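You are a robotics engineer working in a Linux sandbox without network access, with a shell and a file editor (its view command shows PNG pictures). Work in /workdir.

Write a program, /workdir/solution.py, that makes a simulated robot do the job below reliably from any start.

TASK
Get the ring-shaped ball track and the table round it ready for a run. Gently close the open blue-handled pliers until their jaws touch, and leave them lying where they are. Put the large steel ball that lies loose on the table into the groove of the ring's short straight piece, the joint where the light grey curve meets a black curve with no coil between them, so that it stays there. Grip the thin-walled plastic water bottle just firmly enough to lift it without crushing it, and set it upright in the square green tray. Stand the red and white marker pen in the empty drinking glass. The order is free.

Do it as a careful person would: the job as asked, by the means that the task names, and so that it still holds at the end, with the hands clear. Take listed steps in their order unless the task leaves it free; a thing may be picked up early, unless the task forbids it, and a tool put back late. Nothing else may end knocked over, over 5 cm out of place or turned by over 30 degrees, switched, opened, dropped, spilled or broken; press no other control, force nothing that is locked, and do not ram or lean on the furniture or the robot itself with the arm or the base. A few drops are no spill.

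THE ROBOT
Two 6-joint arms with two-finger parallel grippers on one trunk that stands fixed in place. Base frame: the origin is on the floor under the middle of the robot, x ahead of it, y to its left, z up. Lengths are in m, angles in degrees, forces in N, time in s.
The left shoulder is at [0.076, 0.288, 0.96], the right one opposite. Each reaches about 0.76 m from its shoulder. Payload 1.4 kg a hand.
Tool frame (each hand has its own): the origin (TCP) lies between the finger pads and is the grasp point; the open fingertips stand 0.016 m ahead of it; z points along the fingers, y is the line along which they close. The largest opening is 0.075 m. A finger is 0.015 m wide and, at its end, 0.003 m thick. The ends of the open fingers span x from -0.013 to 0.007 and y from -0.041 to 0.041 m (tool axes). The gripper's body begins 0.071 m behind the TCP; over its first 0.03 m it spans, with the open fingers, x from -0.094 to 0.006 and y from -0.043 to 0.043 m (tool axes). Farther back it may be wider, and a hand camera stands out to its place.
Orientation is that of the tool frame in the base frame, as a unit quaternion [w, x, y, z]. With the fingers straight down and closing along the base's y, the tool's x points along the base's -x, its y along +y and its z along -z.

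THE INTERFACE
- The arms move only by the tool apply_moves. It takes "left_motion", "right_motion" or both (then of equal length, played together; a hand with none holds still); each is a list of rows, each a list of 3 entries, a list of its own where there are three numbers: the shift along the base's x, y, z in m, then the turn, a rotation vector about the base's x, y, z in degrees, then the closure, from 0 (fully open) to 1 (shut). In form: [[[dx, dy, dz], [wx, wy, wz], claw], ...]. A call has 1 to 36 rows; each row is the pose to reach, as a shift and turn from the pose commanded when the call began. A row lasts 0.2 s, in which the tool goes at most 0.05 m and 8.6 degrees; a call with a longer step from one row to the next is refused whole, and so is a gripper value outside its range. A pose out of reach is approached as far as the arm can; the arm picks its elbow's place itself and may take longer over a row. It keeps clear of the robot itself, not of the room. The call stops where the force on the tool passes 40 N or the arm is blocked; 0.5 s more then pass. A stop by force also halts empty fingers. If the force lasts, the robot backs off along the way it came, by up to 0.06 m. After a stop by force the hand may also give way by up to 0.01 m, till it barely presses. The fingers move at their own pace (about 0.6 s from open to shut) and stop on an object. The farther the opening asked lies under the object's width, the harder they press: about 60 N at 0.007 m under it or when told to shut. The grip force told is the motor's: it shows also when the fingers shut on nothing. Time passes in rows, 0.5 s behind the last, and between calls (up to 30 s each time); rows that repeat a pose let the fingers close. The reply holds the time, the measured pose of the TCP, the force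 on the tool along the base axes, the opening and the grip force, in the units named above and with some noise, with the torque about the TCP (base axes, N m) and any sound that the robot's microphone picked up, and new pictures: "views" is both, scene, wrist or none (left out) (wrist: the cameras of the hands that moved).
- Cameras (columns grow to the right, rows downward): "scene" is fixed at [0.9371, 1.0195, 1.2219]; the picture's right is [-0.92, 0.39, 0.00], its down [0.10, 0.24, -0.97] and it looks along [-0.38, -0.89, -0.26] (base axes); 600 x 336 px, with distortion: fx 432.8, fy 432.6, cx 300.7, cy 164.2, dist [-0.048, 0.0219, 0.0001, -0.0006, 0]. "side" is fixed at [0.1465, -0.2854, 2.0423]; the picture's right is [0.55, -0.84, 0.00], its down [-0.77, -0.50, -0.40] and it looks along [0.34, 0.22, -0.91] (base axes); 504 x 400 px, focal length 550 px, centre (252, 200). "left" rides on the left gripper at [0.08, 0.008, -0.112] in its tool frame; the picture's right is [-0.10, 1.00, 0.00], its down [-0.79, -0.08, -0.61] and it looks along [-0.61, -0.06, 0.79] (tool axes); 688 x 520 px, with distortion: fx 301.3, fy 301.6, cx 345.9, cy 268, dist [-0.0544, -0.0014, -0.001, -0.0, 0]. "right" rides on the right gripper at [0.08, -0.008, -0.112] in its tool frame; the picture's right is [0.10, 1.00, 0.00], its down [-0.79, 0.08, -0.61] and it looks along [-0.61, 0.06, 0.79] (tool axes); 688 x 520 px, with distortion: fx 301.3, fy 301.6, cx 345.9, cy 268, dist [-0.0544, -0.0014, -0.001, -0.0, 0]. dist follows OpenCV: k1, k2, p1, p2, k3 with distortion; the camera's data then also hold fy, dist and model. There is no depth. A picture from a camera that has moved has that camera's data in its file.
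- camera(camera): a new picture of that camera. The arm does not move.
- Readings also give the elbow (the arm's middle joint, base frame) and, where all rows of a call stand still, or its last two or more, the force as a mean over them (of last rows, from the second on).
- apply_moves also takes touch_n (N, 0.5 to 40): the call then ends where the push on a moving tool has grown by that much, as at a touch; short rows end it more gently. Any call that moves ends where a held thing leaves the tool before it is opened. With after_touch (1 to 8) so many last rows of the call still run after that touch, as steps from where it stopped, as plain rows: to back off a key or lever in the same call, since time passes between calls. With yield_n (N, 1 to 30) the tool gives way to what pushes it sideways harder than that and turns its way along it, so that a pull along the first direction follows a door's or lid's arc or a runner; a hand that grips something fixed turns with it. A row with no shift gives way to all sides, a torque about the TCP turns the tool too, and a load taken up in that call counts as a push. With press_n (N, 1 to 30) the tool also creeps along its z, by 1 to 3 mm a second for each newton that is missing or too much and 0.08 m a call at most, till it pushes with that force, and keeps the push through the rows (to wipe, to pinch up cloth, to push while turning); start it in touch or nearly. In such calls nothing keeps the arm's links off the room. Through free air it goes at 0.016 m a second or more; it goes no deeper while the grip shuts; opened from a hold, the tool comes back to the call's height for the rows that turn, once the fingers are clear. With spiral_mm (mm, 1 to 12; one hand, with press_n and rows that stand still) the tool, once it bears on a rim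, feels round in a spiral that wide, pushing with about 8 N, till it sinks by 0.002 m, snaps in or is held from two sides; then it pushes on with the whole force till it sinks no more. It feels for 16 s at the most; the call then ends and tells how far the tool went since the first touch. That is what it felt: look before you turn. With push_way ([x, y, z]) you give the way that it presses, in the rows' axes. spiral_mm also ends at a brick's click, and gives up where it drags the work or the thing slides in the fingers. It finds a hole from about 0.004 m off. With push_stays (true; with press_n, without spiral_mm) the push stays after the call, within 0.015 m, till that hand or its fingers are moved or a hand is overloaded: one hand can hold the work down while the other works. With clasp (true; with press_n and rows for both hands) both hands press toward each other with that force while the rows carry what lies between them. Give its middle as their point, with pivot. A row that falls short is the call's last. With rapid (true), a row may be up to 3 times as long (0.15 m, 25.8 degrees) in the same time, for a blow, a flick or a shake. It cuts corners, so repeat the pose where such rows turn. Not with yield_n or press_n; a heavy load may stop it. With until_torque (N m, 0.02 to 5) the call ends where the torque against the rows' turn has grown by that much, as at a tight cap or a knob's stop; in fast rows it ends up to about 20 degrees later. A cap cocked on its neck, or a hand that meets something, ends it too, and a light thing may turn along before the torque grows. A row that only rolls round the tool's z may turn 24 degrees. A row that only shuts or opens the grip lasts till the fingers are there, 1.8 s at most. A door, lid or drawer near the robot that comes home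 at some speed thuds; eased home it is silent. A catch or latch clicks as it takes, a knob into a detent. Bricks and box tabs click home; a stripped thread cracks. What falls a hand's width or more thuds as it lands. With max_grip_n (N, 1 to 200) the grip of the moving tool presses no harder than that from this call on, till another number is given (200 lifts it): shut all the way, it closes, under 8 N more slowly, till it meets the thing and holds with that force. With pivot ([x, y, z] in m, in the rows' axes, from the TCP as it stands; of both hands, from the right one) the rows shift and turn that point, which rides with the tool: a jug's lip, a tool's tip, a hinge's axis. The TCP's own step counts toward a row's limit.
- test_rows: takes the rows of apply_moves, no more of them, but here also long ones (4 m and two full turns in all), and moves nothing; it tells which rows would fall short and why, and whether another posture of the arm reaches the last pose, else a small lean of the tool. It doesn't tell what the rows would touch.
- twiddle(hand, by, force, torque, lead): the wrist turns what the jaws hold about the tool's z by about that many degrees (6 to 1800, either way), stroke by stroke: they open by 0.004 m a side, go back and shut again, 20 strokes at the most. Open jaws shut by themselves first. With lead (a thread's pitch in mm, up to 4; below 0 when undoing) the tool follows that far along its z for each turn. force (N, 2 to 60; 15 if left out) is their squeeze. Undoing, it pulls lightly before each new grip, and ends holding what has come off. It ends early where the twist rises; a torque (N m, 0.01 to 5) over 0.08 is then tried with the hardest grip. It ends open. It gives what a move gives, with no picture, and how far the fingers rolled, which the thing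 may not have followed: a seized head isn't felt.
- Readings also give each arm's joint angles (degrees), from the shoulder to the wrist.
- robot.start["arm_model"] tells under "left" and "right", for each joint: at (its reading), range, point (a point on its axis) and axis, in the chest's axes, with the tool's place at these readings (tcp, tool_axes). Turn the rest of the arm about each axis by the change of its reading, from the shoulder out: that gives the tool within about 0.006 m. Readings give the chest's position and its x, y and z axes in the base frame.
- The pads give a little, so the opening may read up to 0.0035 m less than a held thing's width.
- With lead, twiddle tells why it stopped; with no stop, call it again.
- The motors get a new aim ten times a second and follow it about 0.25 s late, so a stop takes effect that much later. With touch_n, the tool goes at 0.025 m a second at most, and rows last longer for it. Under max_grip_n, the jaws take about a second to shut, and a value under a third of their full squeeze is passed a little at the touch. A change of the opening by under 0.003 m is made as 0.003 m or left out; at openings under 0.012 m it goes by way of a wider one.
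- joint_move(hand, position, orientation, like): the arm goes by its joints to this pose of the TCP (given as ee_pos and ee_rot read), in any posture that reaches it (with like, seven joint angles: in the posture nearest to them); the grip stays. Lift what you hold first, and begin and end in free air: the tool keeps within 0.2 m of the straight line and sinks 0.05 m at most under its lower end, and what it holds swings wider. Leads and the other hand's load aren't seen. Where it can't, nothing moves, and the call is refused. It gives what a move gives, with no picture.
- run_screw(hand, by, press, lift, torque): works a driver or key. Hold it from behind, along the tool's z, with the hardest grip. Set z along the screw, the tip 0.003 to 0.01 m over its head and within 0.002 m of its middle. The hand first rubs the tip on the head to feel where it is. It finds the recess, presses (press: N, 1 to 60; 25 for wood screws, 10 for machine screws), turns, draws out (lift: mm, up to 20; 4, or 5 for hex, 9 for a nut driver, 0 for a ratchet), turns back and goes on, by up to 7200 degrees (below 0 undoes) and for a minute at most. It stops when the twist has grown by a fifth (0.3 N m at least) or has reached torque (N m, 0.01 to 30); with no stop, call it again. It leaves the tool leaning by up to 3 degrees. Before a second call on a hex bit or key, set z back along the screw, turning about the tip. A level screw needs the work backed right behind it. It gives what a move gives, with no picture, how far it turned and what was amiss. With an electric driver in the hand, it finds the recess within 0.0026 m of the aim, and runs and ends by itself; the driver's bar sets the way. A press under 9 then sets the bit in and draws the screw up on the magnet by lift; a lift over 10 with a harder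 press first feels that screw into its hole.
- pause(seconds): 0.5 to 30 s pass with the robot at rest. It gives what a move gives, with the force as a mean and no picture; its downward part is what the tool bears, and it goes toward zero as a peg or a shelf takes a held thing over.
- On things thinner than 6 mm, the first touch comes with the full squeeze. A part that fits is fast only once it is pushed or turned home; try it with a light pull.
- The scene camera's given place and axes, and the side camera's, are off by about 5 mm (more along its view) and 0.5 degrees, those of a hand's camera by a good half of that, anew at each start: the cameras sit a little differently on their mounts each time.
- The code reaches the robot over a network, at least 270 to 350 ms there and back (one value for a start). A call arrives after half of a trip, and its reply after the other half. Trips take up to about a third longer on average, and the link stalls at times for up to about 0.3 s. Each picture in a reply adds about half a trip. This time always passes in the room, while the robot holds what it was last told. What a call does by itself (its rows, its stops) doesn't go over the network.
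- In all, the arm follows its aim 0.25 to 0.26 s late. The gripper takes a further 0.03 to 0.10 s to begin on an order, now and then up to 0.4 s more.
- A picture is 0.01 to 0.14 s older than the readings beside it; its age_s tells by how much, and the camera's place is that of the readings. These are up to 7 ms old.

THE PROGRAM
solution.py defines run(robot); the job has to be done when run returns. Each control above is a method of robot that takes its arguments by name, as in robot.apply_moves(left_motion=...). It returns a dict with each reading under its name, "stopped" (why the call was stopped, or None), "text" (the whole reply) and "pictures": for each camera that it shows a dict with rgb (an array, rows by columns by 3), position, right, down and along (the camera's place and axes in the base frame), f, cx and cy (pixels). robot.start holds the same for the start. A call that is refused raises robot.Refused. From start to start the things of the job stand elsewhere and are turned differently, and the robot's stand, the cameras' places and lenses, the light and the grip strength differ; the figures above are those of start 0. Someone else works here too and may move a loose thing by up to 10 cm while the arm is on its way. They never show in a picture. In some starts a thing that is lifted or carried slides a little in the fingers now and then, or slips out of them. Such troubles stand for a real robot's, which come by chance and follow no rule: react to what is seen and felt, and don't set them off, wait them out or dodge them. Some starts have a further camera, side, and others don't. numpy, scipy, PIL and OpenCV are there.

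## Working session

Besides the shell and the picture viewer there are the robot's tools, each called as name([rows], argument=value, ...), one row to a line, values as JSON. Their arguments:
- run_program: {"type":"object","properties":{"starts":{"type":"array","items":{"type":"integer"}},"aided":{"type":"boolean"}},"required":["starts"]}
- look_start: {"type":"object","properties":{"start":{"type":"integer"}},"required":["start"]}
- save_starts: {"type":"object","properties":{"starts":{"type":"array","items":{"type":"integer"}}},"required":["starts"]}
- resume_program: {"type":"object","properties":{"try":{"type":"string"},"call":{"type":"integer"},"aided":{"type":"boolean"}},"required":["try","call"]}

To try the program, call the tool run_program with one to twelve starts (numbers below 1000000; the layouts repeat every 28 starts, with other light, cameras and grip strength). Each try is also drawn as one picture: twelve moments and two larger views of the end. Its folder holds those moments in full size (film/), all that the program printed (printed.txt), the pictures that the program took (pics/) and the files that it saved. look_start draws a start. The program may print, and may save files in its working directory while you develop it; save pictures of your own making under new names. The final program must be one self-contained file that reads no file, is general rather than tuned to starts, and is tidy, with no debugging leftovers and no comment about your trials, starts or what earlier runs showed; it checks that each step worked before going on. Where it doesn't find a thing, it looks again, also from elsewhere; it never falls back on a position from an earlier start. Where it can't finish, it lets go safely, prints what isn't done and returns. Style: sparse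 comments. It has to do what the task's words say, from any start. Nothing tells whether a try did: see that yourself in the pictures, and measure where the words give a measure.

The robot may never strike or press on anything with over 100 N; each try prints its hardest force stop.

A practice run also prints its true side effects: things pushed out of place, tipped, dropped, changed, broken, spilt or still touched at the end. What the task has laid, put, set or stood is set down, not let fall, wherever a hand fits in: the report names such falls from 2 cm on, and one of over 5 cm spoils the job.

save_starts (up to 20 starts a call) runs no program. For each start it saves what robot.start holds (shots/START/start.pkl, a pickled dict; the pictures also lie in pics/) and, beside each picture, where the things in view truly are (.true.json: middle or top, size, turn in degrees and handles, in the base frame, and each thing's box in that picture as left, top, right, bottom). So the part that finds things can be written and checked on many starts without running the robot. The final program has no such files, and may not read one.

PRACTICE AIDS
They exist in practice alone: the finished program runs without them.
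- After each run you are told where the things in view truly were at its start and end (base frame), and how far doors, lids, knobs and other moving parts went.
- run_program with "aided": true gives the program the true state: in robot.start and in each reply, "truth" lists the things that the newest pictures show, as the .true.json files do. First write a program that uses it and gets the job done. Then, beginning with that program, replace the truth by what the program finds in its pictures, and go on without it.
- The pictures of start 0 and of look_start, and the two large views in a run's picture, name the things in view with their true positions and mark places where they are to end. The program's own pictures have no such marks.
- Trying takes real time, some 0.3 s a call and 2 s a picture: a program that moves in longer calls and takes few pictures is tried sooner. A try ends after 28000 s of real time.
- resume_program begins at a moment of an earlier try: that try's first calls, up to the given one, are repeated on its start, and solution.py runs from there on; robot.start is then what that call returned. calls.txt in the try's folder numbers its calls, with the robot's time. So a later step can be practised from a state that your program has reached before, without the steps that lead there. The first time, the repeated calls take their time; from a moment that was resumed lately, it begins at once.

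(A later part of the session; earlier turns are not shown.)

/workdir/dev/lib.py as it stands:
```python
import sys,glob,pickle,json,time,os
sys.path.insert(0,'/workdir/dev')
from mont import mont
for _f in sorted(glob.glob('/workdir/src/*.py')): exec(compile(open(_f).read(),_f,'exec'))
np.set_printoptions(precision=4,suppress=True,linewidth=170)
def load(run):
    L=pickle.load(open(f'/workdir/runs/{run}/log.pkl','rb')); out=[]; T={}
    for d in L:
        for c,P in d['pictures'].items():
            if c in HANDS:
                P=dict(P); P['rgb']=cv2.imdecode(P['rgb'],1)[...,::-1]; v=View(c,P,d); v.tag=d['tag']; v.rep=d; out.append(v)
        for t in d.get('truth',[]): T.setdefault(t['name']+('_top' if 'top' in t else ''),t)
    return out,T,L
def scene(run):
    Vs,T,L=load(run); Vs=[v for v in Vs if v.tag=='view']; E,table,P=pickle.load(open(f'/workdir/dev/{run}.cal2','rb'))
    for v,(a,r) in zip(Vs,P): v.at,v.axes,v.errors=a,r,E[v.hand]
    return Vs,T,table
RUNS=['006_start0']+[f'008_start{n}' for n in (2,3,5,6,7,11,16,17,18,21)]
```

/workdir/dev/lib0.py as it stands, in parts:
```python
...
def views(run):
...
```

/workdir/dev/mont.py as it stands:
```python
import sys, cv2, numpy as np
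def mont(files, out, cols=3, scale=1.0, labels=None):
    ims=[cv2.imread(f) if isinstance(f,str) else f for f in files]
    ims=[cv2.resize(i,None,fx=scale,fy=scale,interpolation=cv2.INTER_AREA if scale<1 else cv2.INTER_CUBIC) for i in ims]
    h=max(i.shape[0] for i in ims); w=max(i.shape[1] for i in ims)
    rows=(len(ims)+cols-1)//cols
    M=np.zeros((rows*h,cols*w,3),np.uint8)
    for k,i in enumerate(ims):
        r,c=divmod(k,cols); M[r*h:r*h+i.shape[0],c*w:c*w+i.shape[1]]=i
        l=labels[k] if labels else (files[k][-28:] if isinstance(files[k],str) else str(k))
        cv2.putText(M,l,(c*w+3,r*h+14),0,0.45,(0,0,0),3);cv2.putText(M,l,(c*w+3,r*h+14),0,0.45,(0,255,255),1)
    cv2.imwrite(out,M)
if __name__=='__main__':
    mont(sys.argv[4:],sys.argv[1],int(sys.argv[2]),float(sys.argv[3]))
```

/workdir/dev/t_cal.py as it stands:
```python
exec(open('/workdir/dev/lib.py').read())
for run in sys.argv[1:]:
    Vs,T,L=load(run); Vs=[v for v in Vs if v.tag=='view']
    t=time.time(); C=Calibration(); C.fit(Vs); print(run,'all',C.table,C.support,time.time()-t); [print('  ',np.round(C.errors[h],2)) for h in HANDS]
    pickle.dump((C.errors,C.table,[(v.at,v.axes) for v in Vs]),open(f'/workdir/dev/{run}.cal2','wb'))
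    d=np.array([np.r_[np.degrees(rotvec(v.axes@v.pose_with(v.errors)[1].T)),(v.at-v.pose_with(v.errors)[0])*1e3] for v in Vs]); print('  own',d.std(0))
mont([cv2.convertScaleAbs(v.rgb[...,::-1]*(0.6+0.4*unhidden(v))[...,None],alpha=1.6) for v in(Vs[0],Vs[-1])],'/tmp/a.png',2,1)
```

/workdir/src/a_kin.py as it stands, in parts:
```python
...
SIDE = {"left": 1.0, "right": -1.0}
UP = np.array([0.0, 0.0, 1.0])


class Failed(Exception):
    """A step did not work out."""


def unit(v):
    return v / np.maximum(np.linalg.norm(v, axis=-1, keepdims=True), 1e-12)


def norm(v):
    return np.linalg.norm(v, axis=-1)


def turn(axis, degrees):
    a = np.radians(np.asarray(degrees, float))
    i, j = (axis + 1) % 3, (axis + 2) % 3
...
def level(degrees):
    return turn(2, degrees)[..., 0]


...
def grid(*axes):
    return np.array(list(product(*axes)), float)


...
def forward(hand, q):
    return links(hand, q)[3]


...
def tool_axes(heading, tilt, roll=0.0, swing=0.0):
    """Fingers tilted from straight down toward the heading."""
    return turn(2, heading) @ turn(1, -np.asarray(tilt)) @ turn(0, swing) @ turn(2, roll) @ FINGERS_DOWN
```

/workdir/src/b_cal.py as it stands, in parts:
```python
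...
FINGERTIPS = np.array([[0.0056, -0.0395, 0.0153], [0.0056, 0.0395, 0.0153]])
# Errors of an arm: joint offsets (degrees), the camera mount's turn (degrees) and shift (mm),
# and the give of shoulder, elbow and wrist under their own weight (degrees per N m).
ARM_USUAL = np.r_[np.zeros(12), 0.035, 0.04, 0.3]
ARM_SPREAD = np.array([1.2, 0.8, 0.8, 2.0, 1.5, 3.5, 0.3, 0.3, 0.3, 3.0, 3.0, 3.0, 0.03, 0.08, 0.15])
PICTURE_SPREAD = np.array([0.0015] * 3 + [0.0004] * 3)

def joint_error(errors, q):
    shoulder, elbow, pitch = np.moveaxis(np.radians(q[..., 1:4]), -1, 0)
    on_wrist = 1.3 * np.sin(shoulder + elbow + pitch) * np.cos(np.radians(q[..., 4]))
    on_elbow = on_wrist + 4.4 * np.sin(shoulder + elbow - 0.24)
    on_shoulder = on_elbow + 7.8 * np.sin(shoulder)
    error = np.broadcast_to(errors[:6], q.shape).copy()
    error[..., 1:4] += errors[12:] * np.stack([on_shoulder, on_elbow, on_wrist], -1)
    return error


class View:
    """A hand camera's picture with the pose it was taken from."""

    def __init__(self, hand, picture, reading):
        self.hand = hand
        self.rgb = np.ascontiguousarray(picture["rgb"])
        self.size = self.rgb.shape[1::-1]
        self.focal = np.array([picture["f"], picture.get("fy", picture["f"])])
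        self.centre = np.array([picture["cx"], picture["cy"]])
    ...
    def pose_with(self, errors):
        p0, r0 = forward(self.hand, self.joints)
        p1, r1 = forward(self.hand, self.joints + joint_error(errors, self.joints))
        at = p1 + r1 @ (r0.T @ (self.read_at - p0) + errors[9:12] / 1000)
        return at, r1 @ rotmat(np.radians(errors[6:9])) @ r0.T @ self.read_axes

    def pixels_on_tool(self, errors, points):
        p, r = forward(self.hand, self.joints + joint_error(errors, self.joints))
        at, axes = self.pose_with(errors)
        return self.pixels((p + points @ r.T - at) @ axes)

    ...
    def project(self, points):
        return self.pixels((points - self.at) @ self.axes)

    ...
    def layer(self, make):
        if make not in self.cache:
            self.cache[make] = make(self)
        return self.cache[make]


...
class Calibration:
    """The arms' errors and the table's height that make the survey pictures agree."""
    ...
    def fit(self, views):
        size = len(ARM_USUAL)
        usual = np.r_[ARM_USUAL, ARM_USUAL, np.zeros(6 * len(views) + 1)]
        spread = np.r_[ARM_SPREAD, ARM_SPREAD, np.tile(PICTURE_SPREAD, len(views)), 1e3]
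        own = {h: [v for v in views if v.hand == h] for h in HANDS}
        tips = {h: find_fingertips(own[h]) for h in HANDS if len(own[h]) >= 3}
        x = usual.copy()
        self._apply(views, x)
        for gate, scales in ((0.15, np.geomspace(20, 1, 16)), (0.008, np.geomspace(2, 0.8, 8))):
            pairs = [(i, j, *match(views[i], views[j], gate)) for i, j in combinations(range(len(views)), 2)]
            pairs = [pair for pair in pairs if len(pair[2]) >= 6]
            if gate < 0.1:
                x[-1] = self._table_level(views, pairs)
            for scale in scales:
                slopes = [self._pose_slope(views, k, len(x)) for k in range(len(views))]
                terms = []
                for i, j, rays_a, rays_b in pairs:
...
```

```bash
cd /workdir
python - <<'E'
s=open('src/b_cal.py').read()
s=s.replace('''# Errors of an arm: joint offsets (degrees), the camera mount's turn (degrees) and shift (mm),
# and the give of shoulder, elbow and wrist under their own weight (degrees per N m).
ARM_USUAL = np.r_[np.zeros(12), 0.035, 0.04, 0.3]
ARM_SPREAD = np.array([1.2, 0.8, 0.8, 2.0, 1.5, 3.5, 0.3, 0.3, 0.3, 3.0, 3.0, 3.0, 0.03, 0.08, 0.15])
''','''# Errors of an arm: joint offsets (degrees), the camera mount's turn (degrees) and shift (mm), the give of
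# shoulder, elbow and wrist under their own weight (degrees per N m), and the tool's shift at WORK_POSE (mm).
ARM_USUAL = np.r_[np.zeros(12), 0.035, 0.04, 0.3, np.zeros(3)]
ARM_SPREAD = np.array([0.6, 0.6, 0.8, 3.5, 2.0, 3.5, 0.3, 0.3, 0.3, 3.0, 3.0, 3.0, 0.03, 0.08, 0.15, 6.0, 6.0, 6.0])
WORK_POSE = np.array([15.0, 50, 85, 30, 0, 0])
''')
s=s.replace("errors[12:] * np.stack","errors[12:15] * np.stack")
s=s.replace('''class View:''','''def mirrored(hand, q):
    return np.asarray(q, float) * [-SIDE[hand], 1, 1, 1, -SIDE[hand], -SIDE[hand]]


def base_shift(hand, errors):
    q = mirrored(hand, WORK_POSE)
    return errors[15:] / 1000 + forward(hand, q)[0] - forward(hand, q + errors[:6])[0]


def true_pose(hand, errors, q):
    p, r = forward(hand, q + joint_error(errors, q))
    return p + base_shift(hand, errors), r


class View:''')
s=s.replace("p1, r1 = forward(self.hand, self.joints + joint_error(errors, self.joints))","p1, r1 = true_pose(self.hand, errors, self.joints)")
s=s.replace("p, r = forward(self.hand, self.joints + joint_error(errors, self.joints))","p, r = true_pose(self.hand, errors, self.joints)")
s=s.replace("((0.15, np.geomspace(20, 1, 16)),","((0.25, np.geomspace(30, 1, 18)),")
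open('src/b_cal.py','w').write(s)
E
export OMP_NUM_THREADS=1; (python dev/t_cal.py 006_start0 008_start{2,3,5,6,7} > /tmp/c1.txt &) ; python dev/t_cal.py 008_start{11,16,17,18,21} 005_start0 > /tmp/c2.txt; sleep 3; cat /tmp/c1.txt /tmp/c2.txt
```

```text
006_start0 all 0.7457374584185718 892.0350162683776 8.523313283920288
   [-0.1   0.31  0.56  0.14 -0.43  6.11 -0.16 -0.31 -0.29  0.72 -0.76 -1.52  0.04  0.08  0.2   0.31  0.45 -1.87]
   [ 0.11  0.65  0.65 -2.85 -1.4  -3.01  0.35 -0.18 -0.23 -1.82  2.09  3.53  0.04  0.04  0.21 -0.31 -0.45  1.87]
  own [0.0846 0.0674 0.1462 0.308  0.4108 0.2786]
008_start2 all 0.7467607792146231 1366.545948677649 8.63838243484497
   [ 0.02 -0.02  0.58 -1.75 -0.92  0.66  0.19 -0.11 -0.27 -1.93 -0.44  3.71  0.04  0.05  0.2  -0.6   1.6   0.16]
   [-0.05  0.26  0.58  0.54 -1.56  0.95  0.18 -0.28 -0.08 -1.19  0.69  3.72  0.04  0.08  0.19  0.6  -1.6  -0.16]
  own [0.0941 0.0805 0.1523 0.3015 0.4251 0.2959]
008_start3 all 0.7520009186728558 274.40639944550367 8.724406957626343
   [ 0.16  0.2   0.07  1.59  0.43 -2.95 -0.09 -0.11  0.13  2.23  1.8   1.26  0.04  0.03  0.26  2.64  7.99  4.8 ]
   [-0.    1.24 -3.   12.32  2.35  0.96 -0.28  0.36 -0.79 -7.48 -5.27 -0.78  0.24 -0.29 -0.21 -2.64 -7.99 -4.8 ]
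  own [0.124  0.1826 0.0878 0.2997 0.2235 0.726 ]
008_start5 all 0.7448518074833294 1273.0724649194533 7.751725196838379
   [-0.12  0.55  0.9  -0.19  1.73 -3.97  0.07 -0.16 -0.82  4.47 -2.77 -2.82  0.01  0.12  0.26  0.03  3.15 -0.62]
   [ 0.12  0.37  0.84 -2.59  0.58  0.29  0.17  0.12 -0.2  -1.88  1.05  3.62  0.04  0.03  0.18 -0.03 -3.15  0.62]
  own [0.0838 0.0671 0.1449 0.3215 0.4655 0.3914]
008_start6 all 0.7410224745923024 829.0928343607417 8.171862125396729
   [ 0.35  0.32  0.29 -4.07 -1.66  2.16 -0.11 -0.15  0.33 -1.95  3.78  1.9   0.03  0.04  0.19  0.99 -1.09 -0.07]
   [-0.27  0.53  1.29 -3.33 -0.69  4.58 -0.04 -0.41 -0.04  4.24  2.02 -1.06  0.05  0.04  0.16 -0.99  1.09  0.07]
  own [0.0853 0.0734 0.14   0.3642 0.2811 0.3314]
008_start7 all 0.7431355515453808 794.1702912408924 7.718814849853516
   [-0.26  0.54  0.53  2.41  1.88 -2.66  0.23 -0.34 -0.08  5.01 -2.35  1.77  0.04  0.12  0.25  0.45  3.92 -3.02]
   [ 0.28  0.55  0.68 -2.76 -1.13  0.87  0.01 -0.16 -0.04  4.5  -3.48 -4.06  0.04  0.07  0.24 -0.45 -3.92  3.02]
  own [0.0669 0.0977 0.1286 0.3246 0.3348 0.3697]
008_start11 all 0.7402949918465774 849.2904851087759 8.478360891342163
   [-0.16  0.33  0.7  -3.27  0.6   1.45 -0.23 -0.21 -0.25  3.7  -2.32 -1.59  0.02  0.17  0.3   1.69  2.3   1.72]
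   [ 0.27  0.28  0.91 -2.05 -1.12  3.03  0.02 -0.28 -0.08  0.74  0.85 -1.18  0.04  0.07  0.21 -1.69 -2.3  -1.72]
  own [0.094  0.0794 0.1306 0.3667 0.5114 0.4554]
008_start16 all 0.7465647049956012 1072.9639860989041 8.722234010696411
   [-0.1  -0.2   0.11  0.16  0.96 -0.79  0.07 -0.43 -0.14 -2.05 -2.73 -2.32  0.03  0.05  0.25 -0.22  0.94 -1.26]
   [ 0.09  0.13  0.63 -1.47 -0.06  0.99 -0.01  0.11 -0.28  0.19  1.38  1.02  0.03  0.06  0.23  0.22 -0.94  1.26]
  own [0.0725 0.0662 0.1263 0.2656 0.3032 0.3026]
008_start17 all 0.741421131228425 766.8588447322896 7.889078617095947
   [ 0.18  0.09  1.57 -0.53  0.52 -3.37 -0.16 -0.31 -0.53  3.77 -3.04  0.43  0.01  0.15  0.23 -0.55  3.61 -1.57]
   [-0.22  0.67 -0.21 -3.49  0.02 -3.55 -0.26  0.05 -0.18 -2.86  0.84  6.58  0.03  0.06  0.31  0.55 -3.61  1.57]
  own [0.0796 0.0737 0.1191 0.2638 0.4909 0.3561]
008_start18 all 0.7414740167478869 967.8983805408423 7.729092597961426
   [ 0.03  0.65  0.37 -3.33 -2.34 -2.2  -0.29  0.01  0.33  0.82  0.06  1.36  0.03  0.08  0.22  1.95  1.35 -0.12]
   [ 0.08  0.31  0.65 -0.67 -3.62 -0.5  -0.04 -0.15 -0.22 -0.74  2.15  0.17  0.04  0.11  0.25 -1.95 -1.35  0.12]
  own [0.0812 0.074  0.0949 0.5286 0.3993 0.382 ]
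008_start21 all 0.7439662026661445 674.1754647036648 7.648916006088257
   [-0.06  0.31  0.74 -1.18 -0.84  1.76  0.03 -0.32 -0.2   0.31 -3.26  5.28  0.03  0.12  0.28  1.27  5.7   1.37]
   [ 0.15  0.47  0.52  2.28 -1.69  0.14 -0.13 -0.31  0.01  2.42  2.1   1.84  0.04  0.09  0.18 -1.27 -5.7  -1.37]
  own [0.072  0.065  0.1134 0.3199 0.5372 0.2815]
005_start0 all 0.7456290665258305 5049.129159639787 30.503603219985962
   [-0.19  0.57  0.3   0.13 -0.19  6.9  -0.09 -0.16  0.47  0.07  1.84 -0.19  0.01  0.06  0.33 -1.11 -0.39 -2.82]
   [ 0.15  0.24  0.58 -2.91 -1.6  -2.9   0.27 -0.06 -0.26 -1.91  3.35  4.36  0.03  0.1   0.32  1.11  0.39  2.82]
  own [0.1461 0.0721 0.1362 0.5785 0.65   0.5063]
```

```bash
cd /workdir; sed -i 's/forward(hand, q + errors\[:6\])\[0\]/forward(hand, q + joint_error(errors, q))[0]/' src/b_cal.py
export OMP_NUM_THREADS=1; (python dev/t_cal.py 006_start0 008_start{2,5,6,7} 005_start1 > /tmp/c1.txt &) ; python dev/t_cal.py 008_start{11,16,17,18,21} 005_start0 > /tmp/c2.txt; sleep 5; grep all /tmp/c1.txt /tmp/c2.txt | cut -c1-60
sed -i "s/for n in (2,3,5,/for n in (2,5,/" dev/lib.py
cat > /tmp/v.py <<'E'
exec(open('/workdir/dev/lib.py').read())
ims=[];lab=[]
for run in ['008_start2','008_start6','008_start16']:
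    Vs,T,tb=scene(run)
    xs=np.arange(0.28,0.9,0.0012); ys=np.arange(0.3,-0.3,-0.0012)
    for z in (0.009,0.058):
        X=np.stack(np.broadcast_arrays(xs[None],ys[:,None],tb+z),-1); S=[]
        for v in Vs:
            u=v.project(X).astype(np.float32); m=cv2.remap(v.layer(unhidden),u[...,0],u[...,1],cv2.INTER_NEAREST)>0
            im=cv2.remap(v.rgb,u[...,0],u[...,1],cv2.INTER_LINEAR).astype(np.float32); im[~m]=np.nan
            w=np.nanmedian(im[150:400,100:400].reshape(-1,3),0); S.append(im/w)
        M=np.nan_to_num(np.nanmedian(S,0)); ims.append(np.clip(M[...,::-1]*150,0,255).astype(np.uint8)); lab.append(f'{run} {z}')
mont(ims[0::2]+ims[1::2],'/tmp/a.png',3,1,lab[0::2]+lab[1::2])
E
python /tmp/v.py 2>/dev/null
```

```text
/tmp/c1.txt:006_start0 all 0.7497216645590873 892.6533436286
/tmp/c1.txt:008_start2 all 0.7506341115526891 1369.279553741
/tmp/c1.txt:008_start5 all 0.7479002374616884 1271.621867559
/tmp/c1.txt:008_start6 all 0.7449997897304628 830.0300364724
/tmp/c1.txt:008_start7 all 0.7477663392809697 792.3420076376
/tmp/c1.txt:005_start1 all 0.7507746867794757 3567.160390099
/tmp/c2.txt:008_start11 all 0.7446812842777629 849.338183035
/tmp/c2.txt:008_start16 all 0.749990162992552 1072.428975936
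/tmp/c2.txt:008_start17 all 0.7448977383873637 765.771803088
/tmp/c2.txt:008_start18 all 0.7458938163452087 970.440462580
/tmp/c2.txt:008_start21 all 0.7481138315713579 674.263068040
/tmp/c2.txt:005_start0 all 0.7484778711299083 5044.521752268
```

View /tmp/a.png

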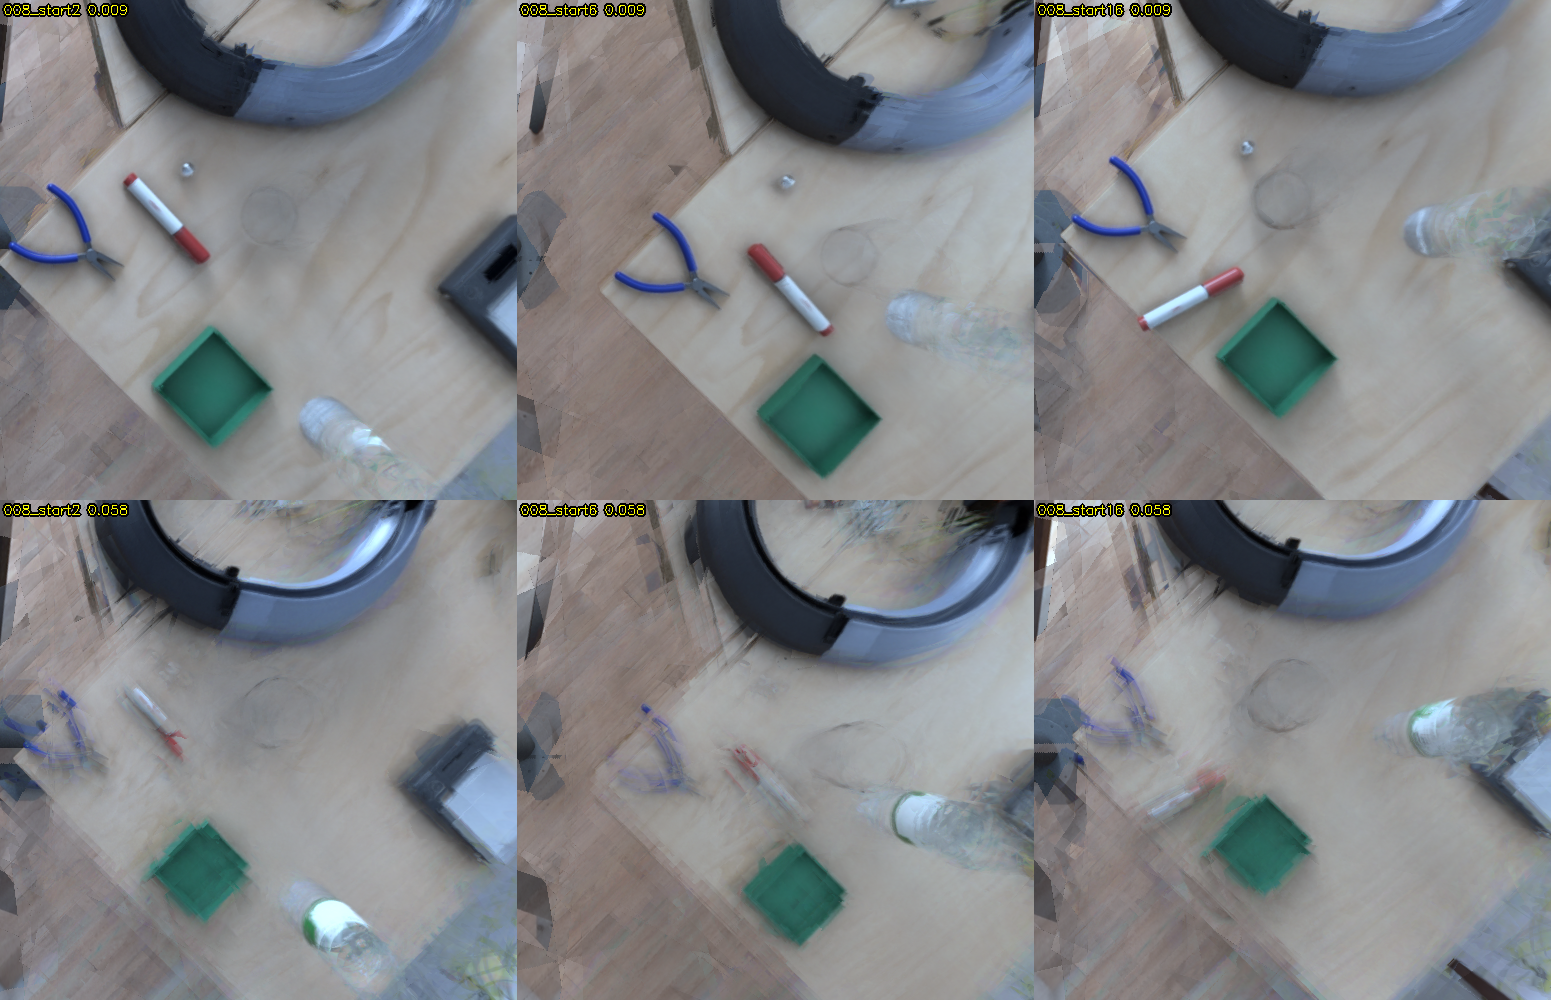

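```bash
cd /workdir; cat > /tmp/v.py <<'E'
exec(open('/workdir/dev/lib.py').read())
def crop(v,p,half,out=96):
    u=v.project(p); d=(p-v.at)@v.axes[:,2]; r=half*300/d
    if not(8<u[0]<680 and 8<u[1]<512) or not v.layer(unhidden)[int(u[1]),int(u[0])]: return None
    M=np.array([[2*r/out,0,u[0]-r],[0,2*r/out,u[1]-r]]); return cv2.warpAffine(v.rgb[...,::-1],M,(out,out),flags=cv2.INTER_CUBIC|cv2.WARP_INVERSE_MAP)
ims=[]
for run in ['005_start0','005_start1','008_start2','008_start7','008_start11','008_start21']:
    Vs,T,tb=scene(run); p=np.array(T['large steel ball']['centre'])+[0,0,tb-.75]
    Vs.sort(key=lambda v:norm(v.at-p)); c=[c for c in (crop(v,p,0.025) for v in Vs) if c is not None]; c=(c[:4]+c[4::max(1,len(c)//8)]+[np.zeros((96,96,3),np.uint8)]*9)[:8]
    p=np.array(T['rinsing glass']['centre'])+[0,0,tb-.75+.03]; g=[c for c in (crop(v,p,0.07) for v in Vs) if c is not None]; g=(g+[np.zeros((96,96,3),np.uint8)]*9)[:8]
    ims+=c+g
mont(ims,'/tmp/a.png',16,1.1,['']*len(ims))
E
OMP_NUM_THREADS=1 python /tmp/v.py
```

```text
(no output)
```

View /tmp/a.png

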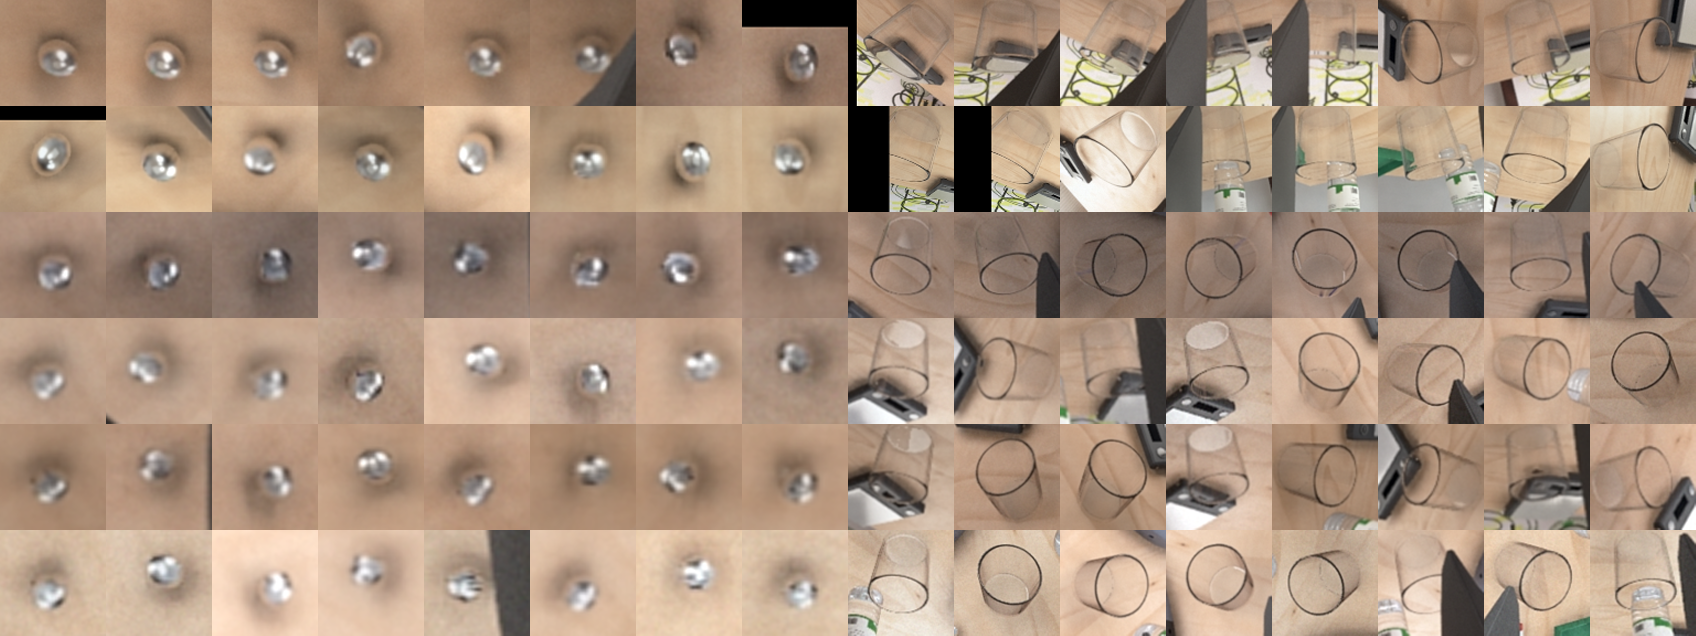

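```bash
cd /workdir; cat > src/c_see.py <<'E'


# ---------------------------------------------------------------- finding things

@dataclass
class Thing:
    at: np.ndarray
    yaw: float = 0.0
    score: float = 0.0
    opening: float = 0.0

    def point(self, x, y=0.0, z=0.0):
        return self.at + turn(2, self.yaw) @ [x, y, z]


def tint(view):
    """Log colours relative to the wood."""
    logs = np.log(cv2.GaussianBlur(view.rgb.astype(np.float32), (0, 0), 0.6) + 10)
    some = logs[::4, ::4][view.layer(unhidden)[::4, ::4] > 0]
    r, g, b = some.T
    wood = (r - g > 0.04) & (r - g < 0.35) & (g - b > 0.02) & (g - b < 0.5) & (g > 4.3) & (r < 5.55)
    usual = np.median(some[wood], 0) if wood.sum() > 300 else np.log([190, 155, 130], dtype=np.float32)
    return np.moveaxis(logs - usual, -1, 0)


def ramp(value, low, high):
    return np.clip((value - low) / (high - low), 0, 1)


def red(view):
    r, g, b = view.layer(tint)
    return ramp(r - g, 0.15, 0.5) * ramp(g - b, 0.45, 0.25)


def green(view):
    r, g, b = view.layer(tint)
    return ramp(g - r, 0.3, 0.7) * ramp(g - b, -0.2, -0.05)


def blue(view):
    r, g, b = view.layer(tint)
    return ramp(b - g, 0.3, 0.7)


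def yellow(view):
    r, g, b = view.layer(tint)
    return ramp(g - b, 0.2, 0.6) * ramp(g - r, 0.3, 0.18)


def pale(view):
    r, g, b = view.layer(tint)
    return ramp(b - r, 0.05, 0.35)


def black(view):
    return ramp(view.layer(tint)[1], -0.5, -1.0)


def grey(view):
    return view.layer(pale) * (1 - view.layer(black))


def solid(view):
    return np.maximum(view.layer(pale), view.layer(black))


def hairline(view):
    return ramp(cv2.morphologyEx(view.layer(tint)[1], cv2.MORPH_BLACKHAT, np.ones((7, 7), np.uint8)), 0.03, 0.3)


# A pattern is a list of (layer, height, weight, points): where, in the thing's own frame, the layer
# should show (weight above 0) or should not (weight below 0).

def circle(radius, count=24):
    return radius * level(np.arange(count) * 360 / count)[:, :2]


def beside(curve, *offsets):
    """The curve moved to its left by each offset."""
    left = unit(np.gradient(curve, axis=0))[:, ::-1] * [-1, 1]
    return np.concatenate([curve + offset * left for offset in offsets])


def edge(layer, height, curve, offsets, weight=1.0):
    """The layer shows to the left of the curve and not to its right."""
    return [(layer, height, side * weight, beside(curve, *side * np.array(offsets))) for side in (1, -1)]


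def stretch(x0, x1, y=0.0, count=8):
    return np.c_[np.linspace(x0, x1, count), np.full(count, y)]


def tray_pattern():
    sides = [stretch(-0.043, 0.043, -TRAY_HALF, 5) @ turn(2, a)[:2, :2] for a in (0, 90, 180, 270)]
    pattern = [(green, 0.01, 4, circle(0.035, 12)), (green, 0.01, -4, circle(0.085, 12))]
    return pattern + [part for z in (0, TRAY_TOP) for side in sides for part in edge(green, z, side, (0.001, 0.003))]


def bottle_pattern():
    pattern = [(yellow, BOTTLE_TOP - 0.009, 2, circle(0.008, 8)), (yellow, BOTTLE_TOP - 0.009, -2, circle(0.04))]
    for z in (BOTTLE_TOP, BOTTLE_TOP - 0.018):
        pattern += [(yellow, z, 1, circle(0.0135)), (yellow, z, -1, circle(0.0175))]
    return pattern


def glass_pattern():
    around = np.r_[circle(GLASS_RADIUS - 0.004, 40), circle(GLASS_RADIUS + 0.004, 40)]
    return [(hairline, GLASS_TOP, 1, circle(GLASS_RADIUS, 60)), (hairline, GLASS_TOP, -1, around)]


def ball_pattern():
    # The ball mirrors the wood in its lower part, so its pale patch lies above its middle.
    patch, around = np.r_[circle(0.002, 6), circle(0.0048, 12)], np.r_[circle(0.0095), circle(0.013), circle(0.018)]
    return [(pale, 0.0125, 1, patch), (solid, 0.0125, -1, around)]


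def pen_pattern():
    cap, barrel = stretch(0.026, 0.066), stretch(-0.056, 0.016)
    ends = grid([-0.072, 0.072, -0.075, 0.075], [-0.004, 0.004])
    return [(red, PEN_RADIUS, 3, beside(cap, -0.007, -0.003, 0.003, 0.007)),
            (red, PEN_RADIUS, -2, beside(cap, -0.014, -0.011, 0.011, 0.014)),
            (red, PEN_RADIUS, 1, grid([-0.066, -0.063], [-0.004, 0.004])), (red, PEN_RADIUS, -1, ends),
            (red, PEN_RADIUS, -1, grid([-0.057, 0.018], [-0.004, 0.004])),
            (grey, PEN_RADIUS, 2, beside(barrel, -0.006, -0.002, 0.002, 0.006)),
            (grey, PEN_RADIUS, -2, beside(barrel, -0.014, -0.011, 0.011, 0.014))]


def pliers_handles(opening):
    handle = HANDLE @ turn(2, opening / 2)[:2, :2]
    return handle, handle * [1, -1]


def pliers_pattern(opening):
    pattern = []
    for handle in pliers_handles(opening):
        beyond = [2 * handle[0] - handle[1], 2.5 * handle[-1] - 1.5 * handle[-2]]
        pattern += [(blue, 0.005, 1, beside(handle, -0.003, 0, 0.003)),
                    (blue, 0.005, -1, np.r_[beside(handle, -0.0075, 0.0075), beyond])]
    return pattern


def track(inward, part):
    """A line along the groove, moved inward; the origin is the middle of the straight piece."""
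    if part == "straight":
        return stretch(-STRAIGHT / 2, STRAIGHT / 2, inward, 4)
    angles = np.linspace(*{"black": (-155, -100), "grey": (-87, -35)}[part], 9)
    centre = [-STRAIGHT / 2 if part == "black" else STRAIGHT / 2, CURVE_RADIUS]
    return centre + (CURVE_RADIUS - inward) * level(angles)[:, :2]


def ring_pattern():
    both = [np.concatenate([track(y, part) for part in ("black", "straight", "grey")]) for y in (-0.055, 0.05)]
    joint = [grid(-STRAIGHT / 2 + side * np.array([0.003, 0.007, 0.012]), [-0.028, -0.02]) for side in (-1, 1)]
    return [(black, 0.045, 2, beside(track(-0.005, "black"), -0.02, 0, 0.015)), (solid, 0.035, -2, both[0]),
            (grey, 0.045, 2, beside(track(-0.005, "grey"), -0.02, 0, 0.015)), (solid, 0.035, -2, both[1]),
            (black, 0.048, 1, joint[0]), (black, 0.048, -1, joint[1])]


def groove_pattern():
    """The corners of the track's cross-section are its outline from one side or another."""
    pattern = []
    for inward, height, side in TRACK_CORNERS:
        line = np.concatenate([track(inward, part) for part in ("black", "straight", "grey")])
        pattern += edge(solid, height, line[::side], (0.0008, 0.002))
    for inward, height in ((-0.028, 0.046), (-0.018, 0.055), (0.018, 0.044)):
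        pattern += edge(black, height, grid([-STRAIGHT / 2], [inward - 0.003, inward + 0.003]), (0.001, 0.003, 0.006), 0.2)
    return pattern


def top_view(views, layer, points):
    """Evidence, from -1 to 1, that the layer shows at these points; 0 where they are hidden."""
    total, count = 0, 0
    for view in views:
        pixels = view.project(points).astype(np.float32)
        seen = cv2.remap(view.layer(unhidden), pixels, None, cv2.INTER_NEAREST)
        total = total + seen * (2 * cv2.remap(view.layer(layer), pixels, None, cv2.INTER_LINEAR) - 1)
        count = count + seen
    return total / (np.maximum(count, 1) + np.float32(0.05 * (len(views) - 1)))


def search(patterns, views, centre, reach, step, yaws, allowed=None):
    """The best fit within reach of the centre; patterns maps each opening to its pattern."""
    margin = int(max(norm(part[3]).max() for pattern in patterns.values() for part in pattern) / step) + 2
    size = 2 * int(reach / step) + 1
    ticks = step * (np.arange(size + 2 * margin) - size // 2 - margin)
    plane = (centre + np.stack(np.broadcast_arrays(ticks[:, None], ticks, 0), -1)).astype(np.float32)
    places = plane[margin:-margin, margin:-margin]
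    barred = 0 if allowed is None else 2 * ~allowed(places)
    maps, best = {}, Thing(centre, score=-9)
    for (opening, pattern), yaw in product(patterns.items(), yaws):
        scores = np.zeros((size, size), np.float32)
        for layer, height, weight, points in pattern:
            if (layer, height) not in maps:
                maps[layer, height] = top_view(views, layer, plane + height * UP)
            cells = np.round(points @ turn(2, yaw)[:2, :2].T / step).astype(int) + margin
            scores += weight / len(cells) * sum(maps[layer, height][i:i + size, j:j + size] for i, j in cells)
        scores = scores / sum(abs(part[2]) for part in pattern) - barred
        cell = np.unravel_index(scores.argmax(), scores.shape)
        if scores[cell] > best.score:
            best = Thing(places[cell].astype(float), float(yaw), float(scores[cell]), opening)
    return best


@dataclass
class Kind:
    patterns: dict
    turns: float = 0
    least: float = 0.4
    fine: dict = None


KINDS = {
    "ring": Kind({0: ring_pattern()}, 360, 0.4, {0: groove_pattern()}),
    "tray": Kind({0: tray_pattern()}, 90, 0.3),
    "bottle": Kind({0: bottle_pattern()}, 0, 0.3),
    "glass": Kind({0: glass_pattern()}, 0, 0.2),
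    "pen": Kind({0: pen_pattern()}, 360, 0.4),
    "pliers": Kind({a: pliers_pattern(a) for a in (3, 14, 25)}, 360, 0.4, {a: pliers_pattern(a) for a in range(-2, 33, 2)}),
    "ball": Kind({0: ball_pattern()}, 0, 0.4),
}


def find(name, views, centre, reach, allowed=None):
    kind = KINDS[name]
    rough = search(kind.patterns, views, centre, reach, 0.003 if kind.turns else 0.0015,
                   np.arange(0, max(kind.turns, 1), 5), allowed)
    if rough.score < kind.least:
        return None
    yaws = rough.yaw + (np.arange(-5, 5.1, 0.5) if kind.turns else np.zeros(1))
    thing = search(kind.fine or kind.patterns, views, rough.at, 0.009, 0.0006, yaws)
    thing.score = rough.score
    return thing
E
python - <<'E'
s=open('/workdir/src/a_kin.py').read()
s=s.replace('''UP = np.array([0.0, 0.0, 1.0])
''','''UP = np.array([0.0, 0.0, 1.0])

# Shapes of the things, in metres.
BALL_RADIUS = 0.009
PEN_RADIUS, PEN_HALF = 0.009, 0.068
GLASS_RADIUS, GLASS_TOP = 0.039, 0.092
BOTTLE_RADIUS, BOTTLE_TOP = 0.032, 0.214
TRAY_HALF, TRAY_TOP = 0.05, 0.02
# One handle of the shut pliers, from the pivot.
HANDLE = np.array([[-0.0185, 0.0104], [-0.0240, 0.0135], [-0.0326, 0.0179], [-0.0410, 0.0214], [-0.0494, 0.0244],
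                   [-0.0574, 0.0262], [-0.0654, 0.0272], [-0.0730, 0.0269], [-0.0805, 0.0258], [-0.0873, 0.0243],
                   [-0.0920, 0.0232]])
STRAIGHT, CURVE_RADIUS, GROOVE_HEIGHT = 0.04, 0.145, 0.051
# Corners of the track's cross-section: inward from the groove, height, and the side that is solid.
TRACK_CORNERS = [(-0.033, 0.0, 1), (-0.033, 0.041, 1), (-0.01, 0.063, -1), (0.0095, 0.054, -1), (0.0235, 0.0385, -1),
                 (0.0235, 0.0, -1)]
''')
open('/workdir/src/a_kin.py','w').write(s)
E
cat > dev/t_see.py <<'E'
exec(open('/workdir/dev/lib.py').read())
def truth(T):
    t=lambda n,k: np.array(T[n][k])
    return dict(ring=(t('straight track groove_top','top'),-10),tray=(t('pin tray_top','top'),45),bottle=(t('water bottle','centre'),0),glass=(t('rinsing glass','centre'),0),pen=(t('marker pen','centre'),T['marker pen']['yaw']),pliers=(t('pliers handle','pivot'),-32.5),ball=(t('large steel ball','centre'),0))
if __name__=='__main__':
  for run in sys.argv[1:] or RUNS:
    Vs,T,tb=scene(run); G=truth(T); out={}; t0=time.time(); tm=[]
    for n in KINDS: out[n]=find(n,Vs,np.array([.6,0,tb]),.33); tm.append(round(time.time()-t0,1))
    ok=[n for n in out if out[n] is not None and norm((out[n].at-G[n][0])[:2])<0.03]
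    A=np.array([complex(*out[n].at[:2]) for n in ok if n!='ring']); B=np.array([complex(*G[n][0][:2]) for n in ok if n!='ring'])
    k=np.vdot(A-A.mean(),B-B.mean())/np.vdot(A-A.mean(),A-A.mean())
    print(run,'scale %.4f rot %.2f shift'%(abs(k),np.degrees(np.angle(k))),np.round((B.mean()-A.mean())*1e3,1),tm)
    s=''
    for n,o in out.items():
        if o is None: s+=f' {n}:None'; continue
        e=((complex(*o.at[:2])-A.mean())*k+B.mean()-complex(*G[n][0][:2]))*1e3*np.exp(-1j*np.radians(G[n][1]))
        s+=f' {n}:{o.score:.2f}({e.real:.1f},{e.imag:.1f}'+(f',{(o.yaw+np.degrees(np.angle(k))-G[n][1]+180)%360-180:.1f}' if KINDS[n].turns else '')+(f',o{o.opening}' if n=='pliers' else '')+')'
    print('   ',s); pickle.dump(out,open(f'/workdir/dev/{run}.things','wb'))
E
export OMP_NUM_THREADS=1; timeout 500 python dev/t_see.py 006_start0 008_start2 008_start5
```

```text
006_start0 scale 1.0039 rot -0.26 shift (-3.9+3j) [3.9, 4.3, 4.9, 5.2, 5.5, 6.1, 6.4]
     ring:0.76(0.0,-0.2,-0.3) tray:0.50(-1.1,2.4,0.2) bottle:0.61(2.9,0.9) glass:0.32(-0.3,-1.0) pen:0.61(-1.6,0.8,-1.3) pliers:0.75(-0.4,0.9,-0.8,o24) ball:0.59(-119.6,-66.3)
008_start2 scale 0.9972 rot -0.13 shift (-4.2-1.2j) [2.6, 2.9, 3.4, 3.5, 3.9, 4.4, 4.7]
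     ring:0.72(-0.8,-1.5,-0.1) tray:0.55(-1.1,0.5,-0.6) bottle:0.68(1.1,0.4) glass:0.63(-1.3,-0.5) pen:0.71(0.3,1.8,-1.1) pliers:0.76(-0.3,-0.2,-0.6,o24) ball:0.70(0.2,-0.5)
008_start5 scale 0.9988 rot -0.48 shift (-4.9+2.1j) [2.6, 2.9, 3.4, 3.5, 3.8, 4.3, 4.7]
     ring:0.75(-1.8,1.0,1.0) tray:0.51(-1.2,0.9,0.0) bottle:0.59(0.8,0.9) glass:0.60(-0.7,0.2) pen:0.65(-1.3,0.6,-0.5) pliers:0.75(-0.2,-0.1,-1.0,o24) ball:0.60(1.0,0.4)
```

```bash
cd /workdir; python - <<'E'
s=open('dev/t_see.py').read()
s=s.replace("for n in KINDS: out[n]=find(n,Vs,np.array([.6,0,tb]),.33);","for n in KINDS: out[n]=find(n,Vs,np.array([.6,0,tb]),.33,(lambda p:norm(p-out['pliers'].point(.015))>.03) if n=='ball' else None);")
open('dev/t_see.py','w').write(s)
E
export OMP_NUM_THREADS=1; timeout 500 python dev/t_see.py 006_start0 008_start{6,7,11} 005_start0 > /tmp/c1.txt & timeout 500 python dev/t_see.py 008_start{16,17,18,21} 005_start1 > /tmp/c2.txt; wait; cat /tmp/c1.txt /tmp/c2.txt
cat > /tmp/v.py <<'E'
exec(open('/workdir/dev/lib.py').read())
ims=[]
for run in ['005_start0','005_start1']:
    Vs,T,tb=scene(run); ring=pickle.load(open(f'/workdir/dev/{run}.things','rb'))['ring']
    ys=np.arange(-0.05,0.04,0.0003); zs=np.arange(0.08,-0.005,-0.0003)
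    for part,ks in (('black',(0,1,2)),('black',(5,6,7)),('straight',(1,2)),('grey',(1,2,3)),('grey',(6,7,8))):
        acc=[]
        for k in ks:
            P=np.array([track(y,part)[k] for y in ys]); X=np.stack(np.broadcast_arrays(P[None,:,0],P[None,:,1],zs[:,None]),-1)@turn(2,ring.yaw).T+ring.at
            acc.append(top_view(Vs,solid,X))
        im=cv2.cvtColor((np.clip((np.mean(acc,0)+.2)/1.2,0,1)**2*255).astype(np.uint8),cv2.COLOR_GRAY2BGR)
        for y,z,_ in TRACK_CORNERS: cv2.circle(im,(round((y-ys[0])/.0003),round((zs[0]-z)/.0003)),2,(0,0,255),-1)
        ims.append(im)
mont(ims,'/tmp/a.png',5,1.1)
E
python /tmp/v.py
```

```text
006_start0 scale 1.0039 rot -0.26 shift (-3.9+3j) [4.3, 4.6, 5.4, 5.6, 5.9, 6.5, 6.8]
     ring:0.76(0.0,-0.2,-0.3) tray:0.50(-1.1,2.4,0.2) bottle:0.61(2.9,0.9) glass:0.32(-0.3,-1.0) pen:0.61(-1.6,0.8,-1.3) pliers:0.75(-0.4,0.9,-0.8,o24) ball:0.59(-119.6,-66.3)
008_start6 scale 0.9948 rot 0.08 shift (-5.4-0.5j) [3.0, 3.4, 3.9, 4.1, 4.4, 4.9, 5.3]
     ring:0.69(-2.2,-1.3,0.1) tray:0.52(-0.3,1.3,-0.4) bottle:0.57(1.5,0.7) glass:0.61(-1.2,0.3) pen:0.58(-2.2,1.0,-0.4) pliers:0.74(-0.3,0.6,-0.4,o24) ball:0.65(-198.4,-112.0)
008_start7 scale 0.9931 rot -0.30 shift (-6.8+3j) [2.9, 3.2, 3.7, 3.9, 4.2, 4.7, 5.1]
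     ring:0.73(-2.8,-1.4,-0.3) tray:0.52(-1.4,1.4,0.2) bottle:0.61(1.4,0.1) glass:0.50(-1.3,-0.4) pen:0.66(-1.6,1.0,-0.3) pliers:0.74(0.1,0.2,-0.8,o24) ball:0.63(-0.0,0.4)
008_start11 scale 0.9941 rot 0.14 shift (-4.4+1.1j) [3.0, 3.4, 3.9, 4.1, 4.5, 5.0, 5.5]
     ring:0.77(-2.4,-1.9,0.1) tray:0.50(-0.4,1.7,0.6) bottle:0.61(2.3,0.5) glass:0.38(-1.1,-0.7) pen:0.66(-0.5,0.7,-0.4) pliers:0.76(0.7,-0.7,-0.4,o24) ball:0.63(1.0,0.2)
005_start0 scale 1.0006 rot -0.28 shift (-4.3+2.7j) [10.0, 11.0, 12.9, 13.6, 14.3, 15.1, 16.3]
     ring:0.69(1.8,1.2,1.2) tray:0.49(0.3,0.8,-0.8) bottle:0.32(2.3,-0.3) glass:0.24(-1.8,-0.9) pen:0.53(-1.4,1.2,-1.3) pliers:0.71(-0.3,1.0,-0.8,o24) ball:0.63(0.4,1.2)
008_start16 scale 0.9951 rot -0.06 shift (-2.9-0.4j) [4.3, 4.7, 5.5, 5.7, 6.0, 6.5, 6.9]
     ring:0.74(-3.5,-1.9,0.4) tray:0.51(-0.7,0.6,0.4) bottle:0.66(1.1,0.5) glass:0.64(-0.5,-0.8) pen:0.62(0.8,1.7,-1.1) pliers:0.73(1.1,-1.1,-0.6,o24) ball:0.59(-118.1,-73.4)
008_start17 scale 0.9929 rot -0.46 shift (-5.2+5.2j) [3.1, 3.4, 4.0, 4.1, 4.4, 4.9, 5.3]
     ring:0.73(-2.4,-2.0,-0.5) tray:0.50(-0.7,2.4,0.0) bottle:0.60(2.0,0.5) glass:0.47(-1.1,-1.1) pen:0.59(0.5,0.7,-0.5) pliers:0.73(-0.1,-0.7,-1.0,o24) ball:0.65(0.9,-0.2)
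008_start18 scale 0.9971 rot 0.85 shift (-3.5+1.6j) [2.9, 3.3, 3.8, 4.0, 4.3, 4.8, 5.0]
     ring:0.70(-1.8,-0.9,0.8) tray:0.50(-0.9,1.8,0.3) bottle:0.59(2.7,0.4) glass:0.39(-0.9,-0.9) pen:0.59(0.2,0.7,-0.7) pliers:0.75(0.7,-0.4,0.3,o24) ball:0.63(-145.0,1.1)
008_start21 scale 1.0035 rot 0.20 shift (-4.8+1.1j) [3.1, 3.5, 4.0, 4.2, 4.5, 5.1, 5.4]
     ring:0.68(-1.0,0.7,0.2) tray:0.51(-1.3,0.2,0.7) bottle:0.51(-1.6,0.8) glass:0.55(1.6,-0.1) pen:0.69(-0.7,1.7,0.2) pliers:0.77(-0.7,-0.6,-0.3,o24) ball:0.63(0.2,0.8)
005_start1 scale 0.9943 rot -0.02 shift (-1.4+1.8j) [10.2, 11.2, 13.1, 13.8, 14.5, 15.4, 16.4]
     ring:0.60(-2.9,-0.7,-0.0) tray:0.42(-0.7,-0.9,-0.5) bottle:0.43(0.8,0.4) glass:0.51(-0.7,-0.2) pen:0.49(0.1,1.6,-2.0) pliers:0.67(0.1,0.3,-0.5,o24) ball:0.67(0.2,-0.7)
```

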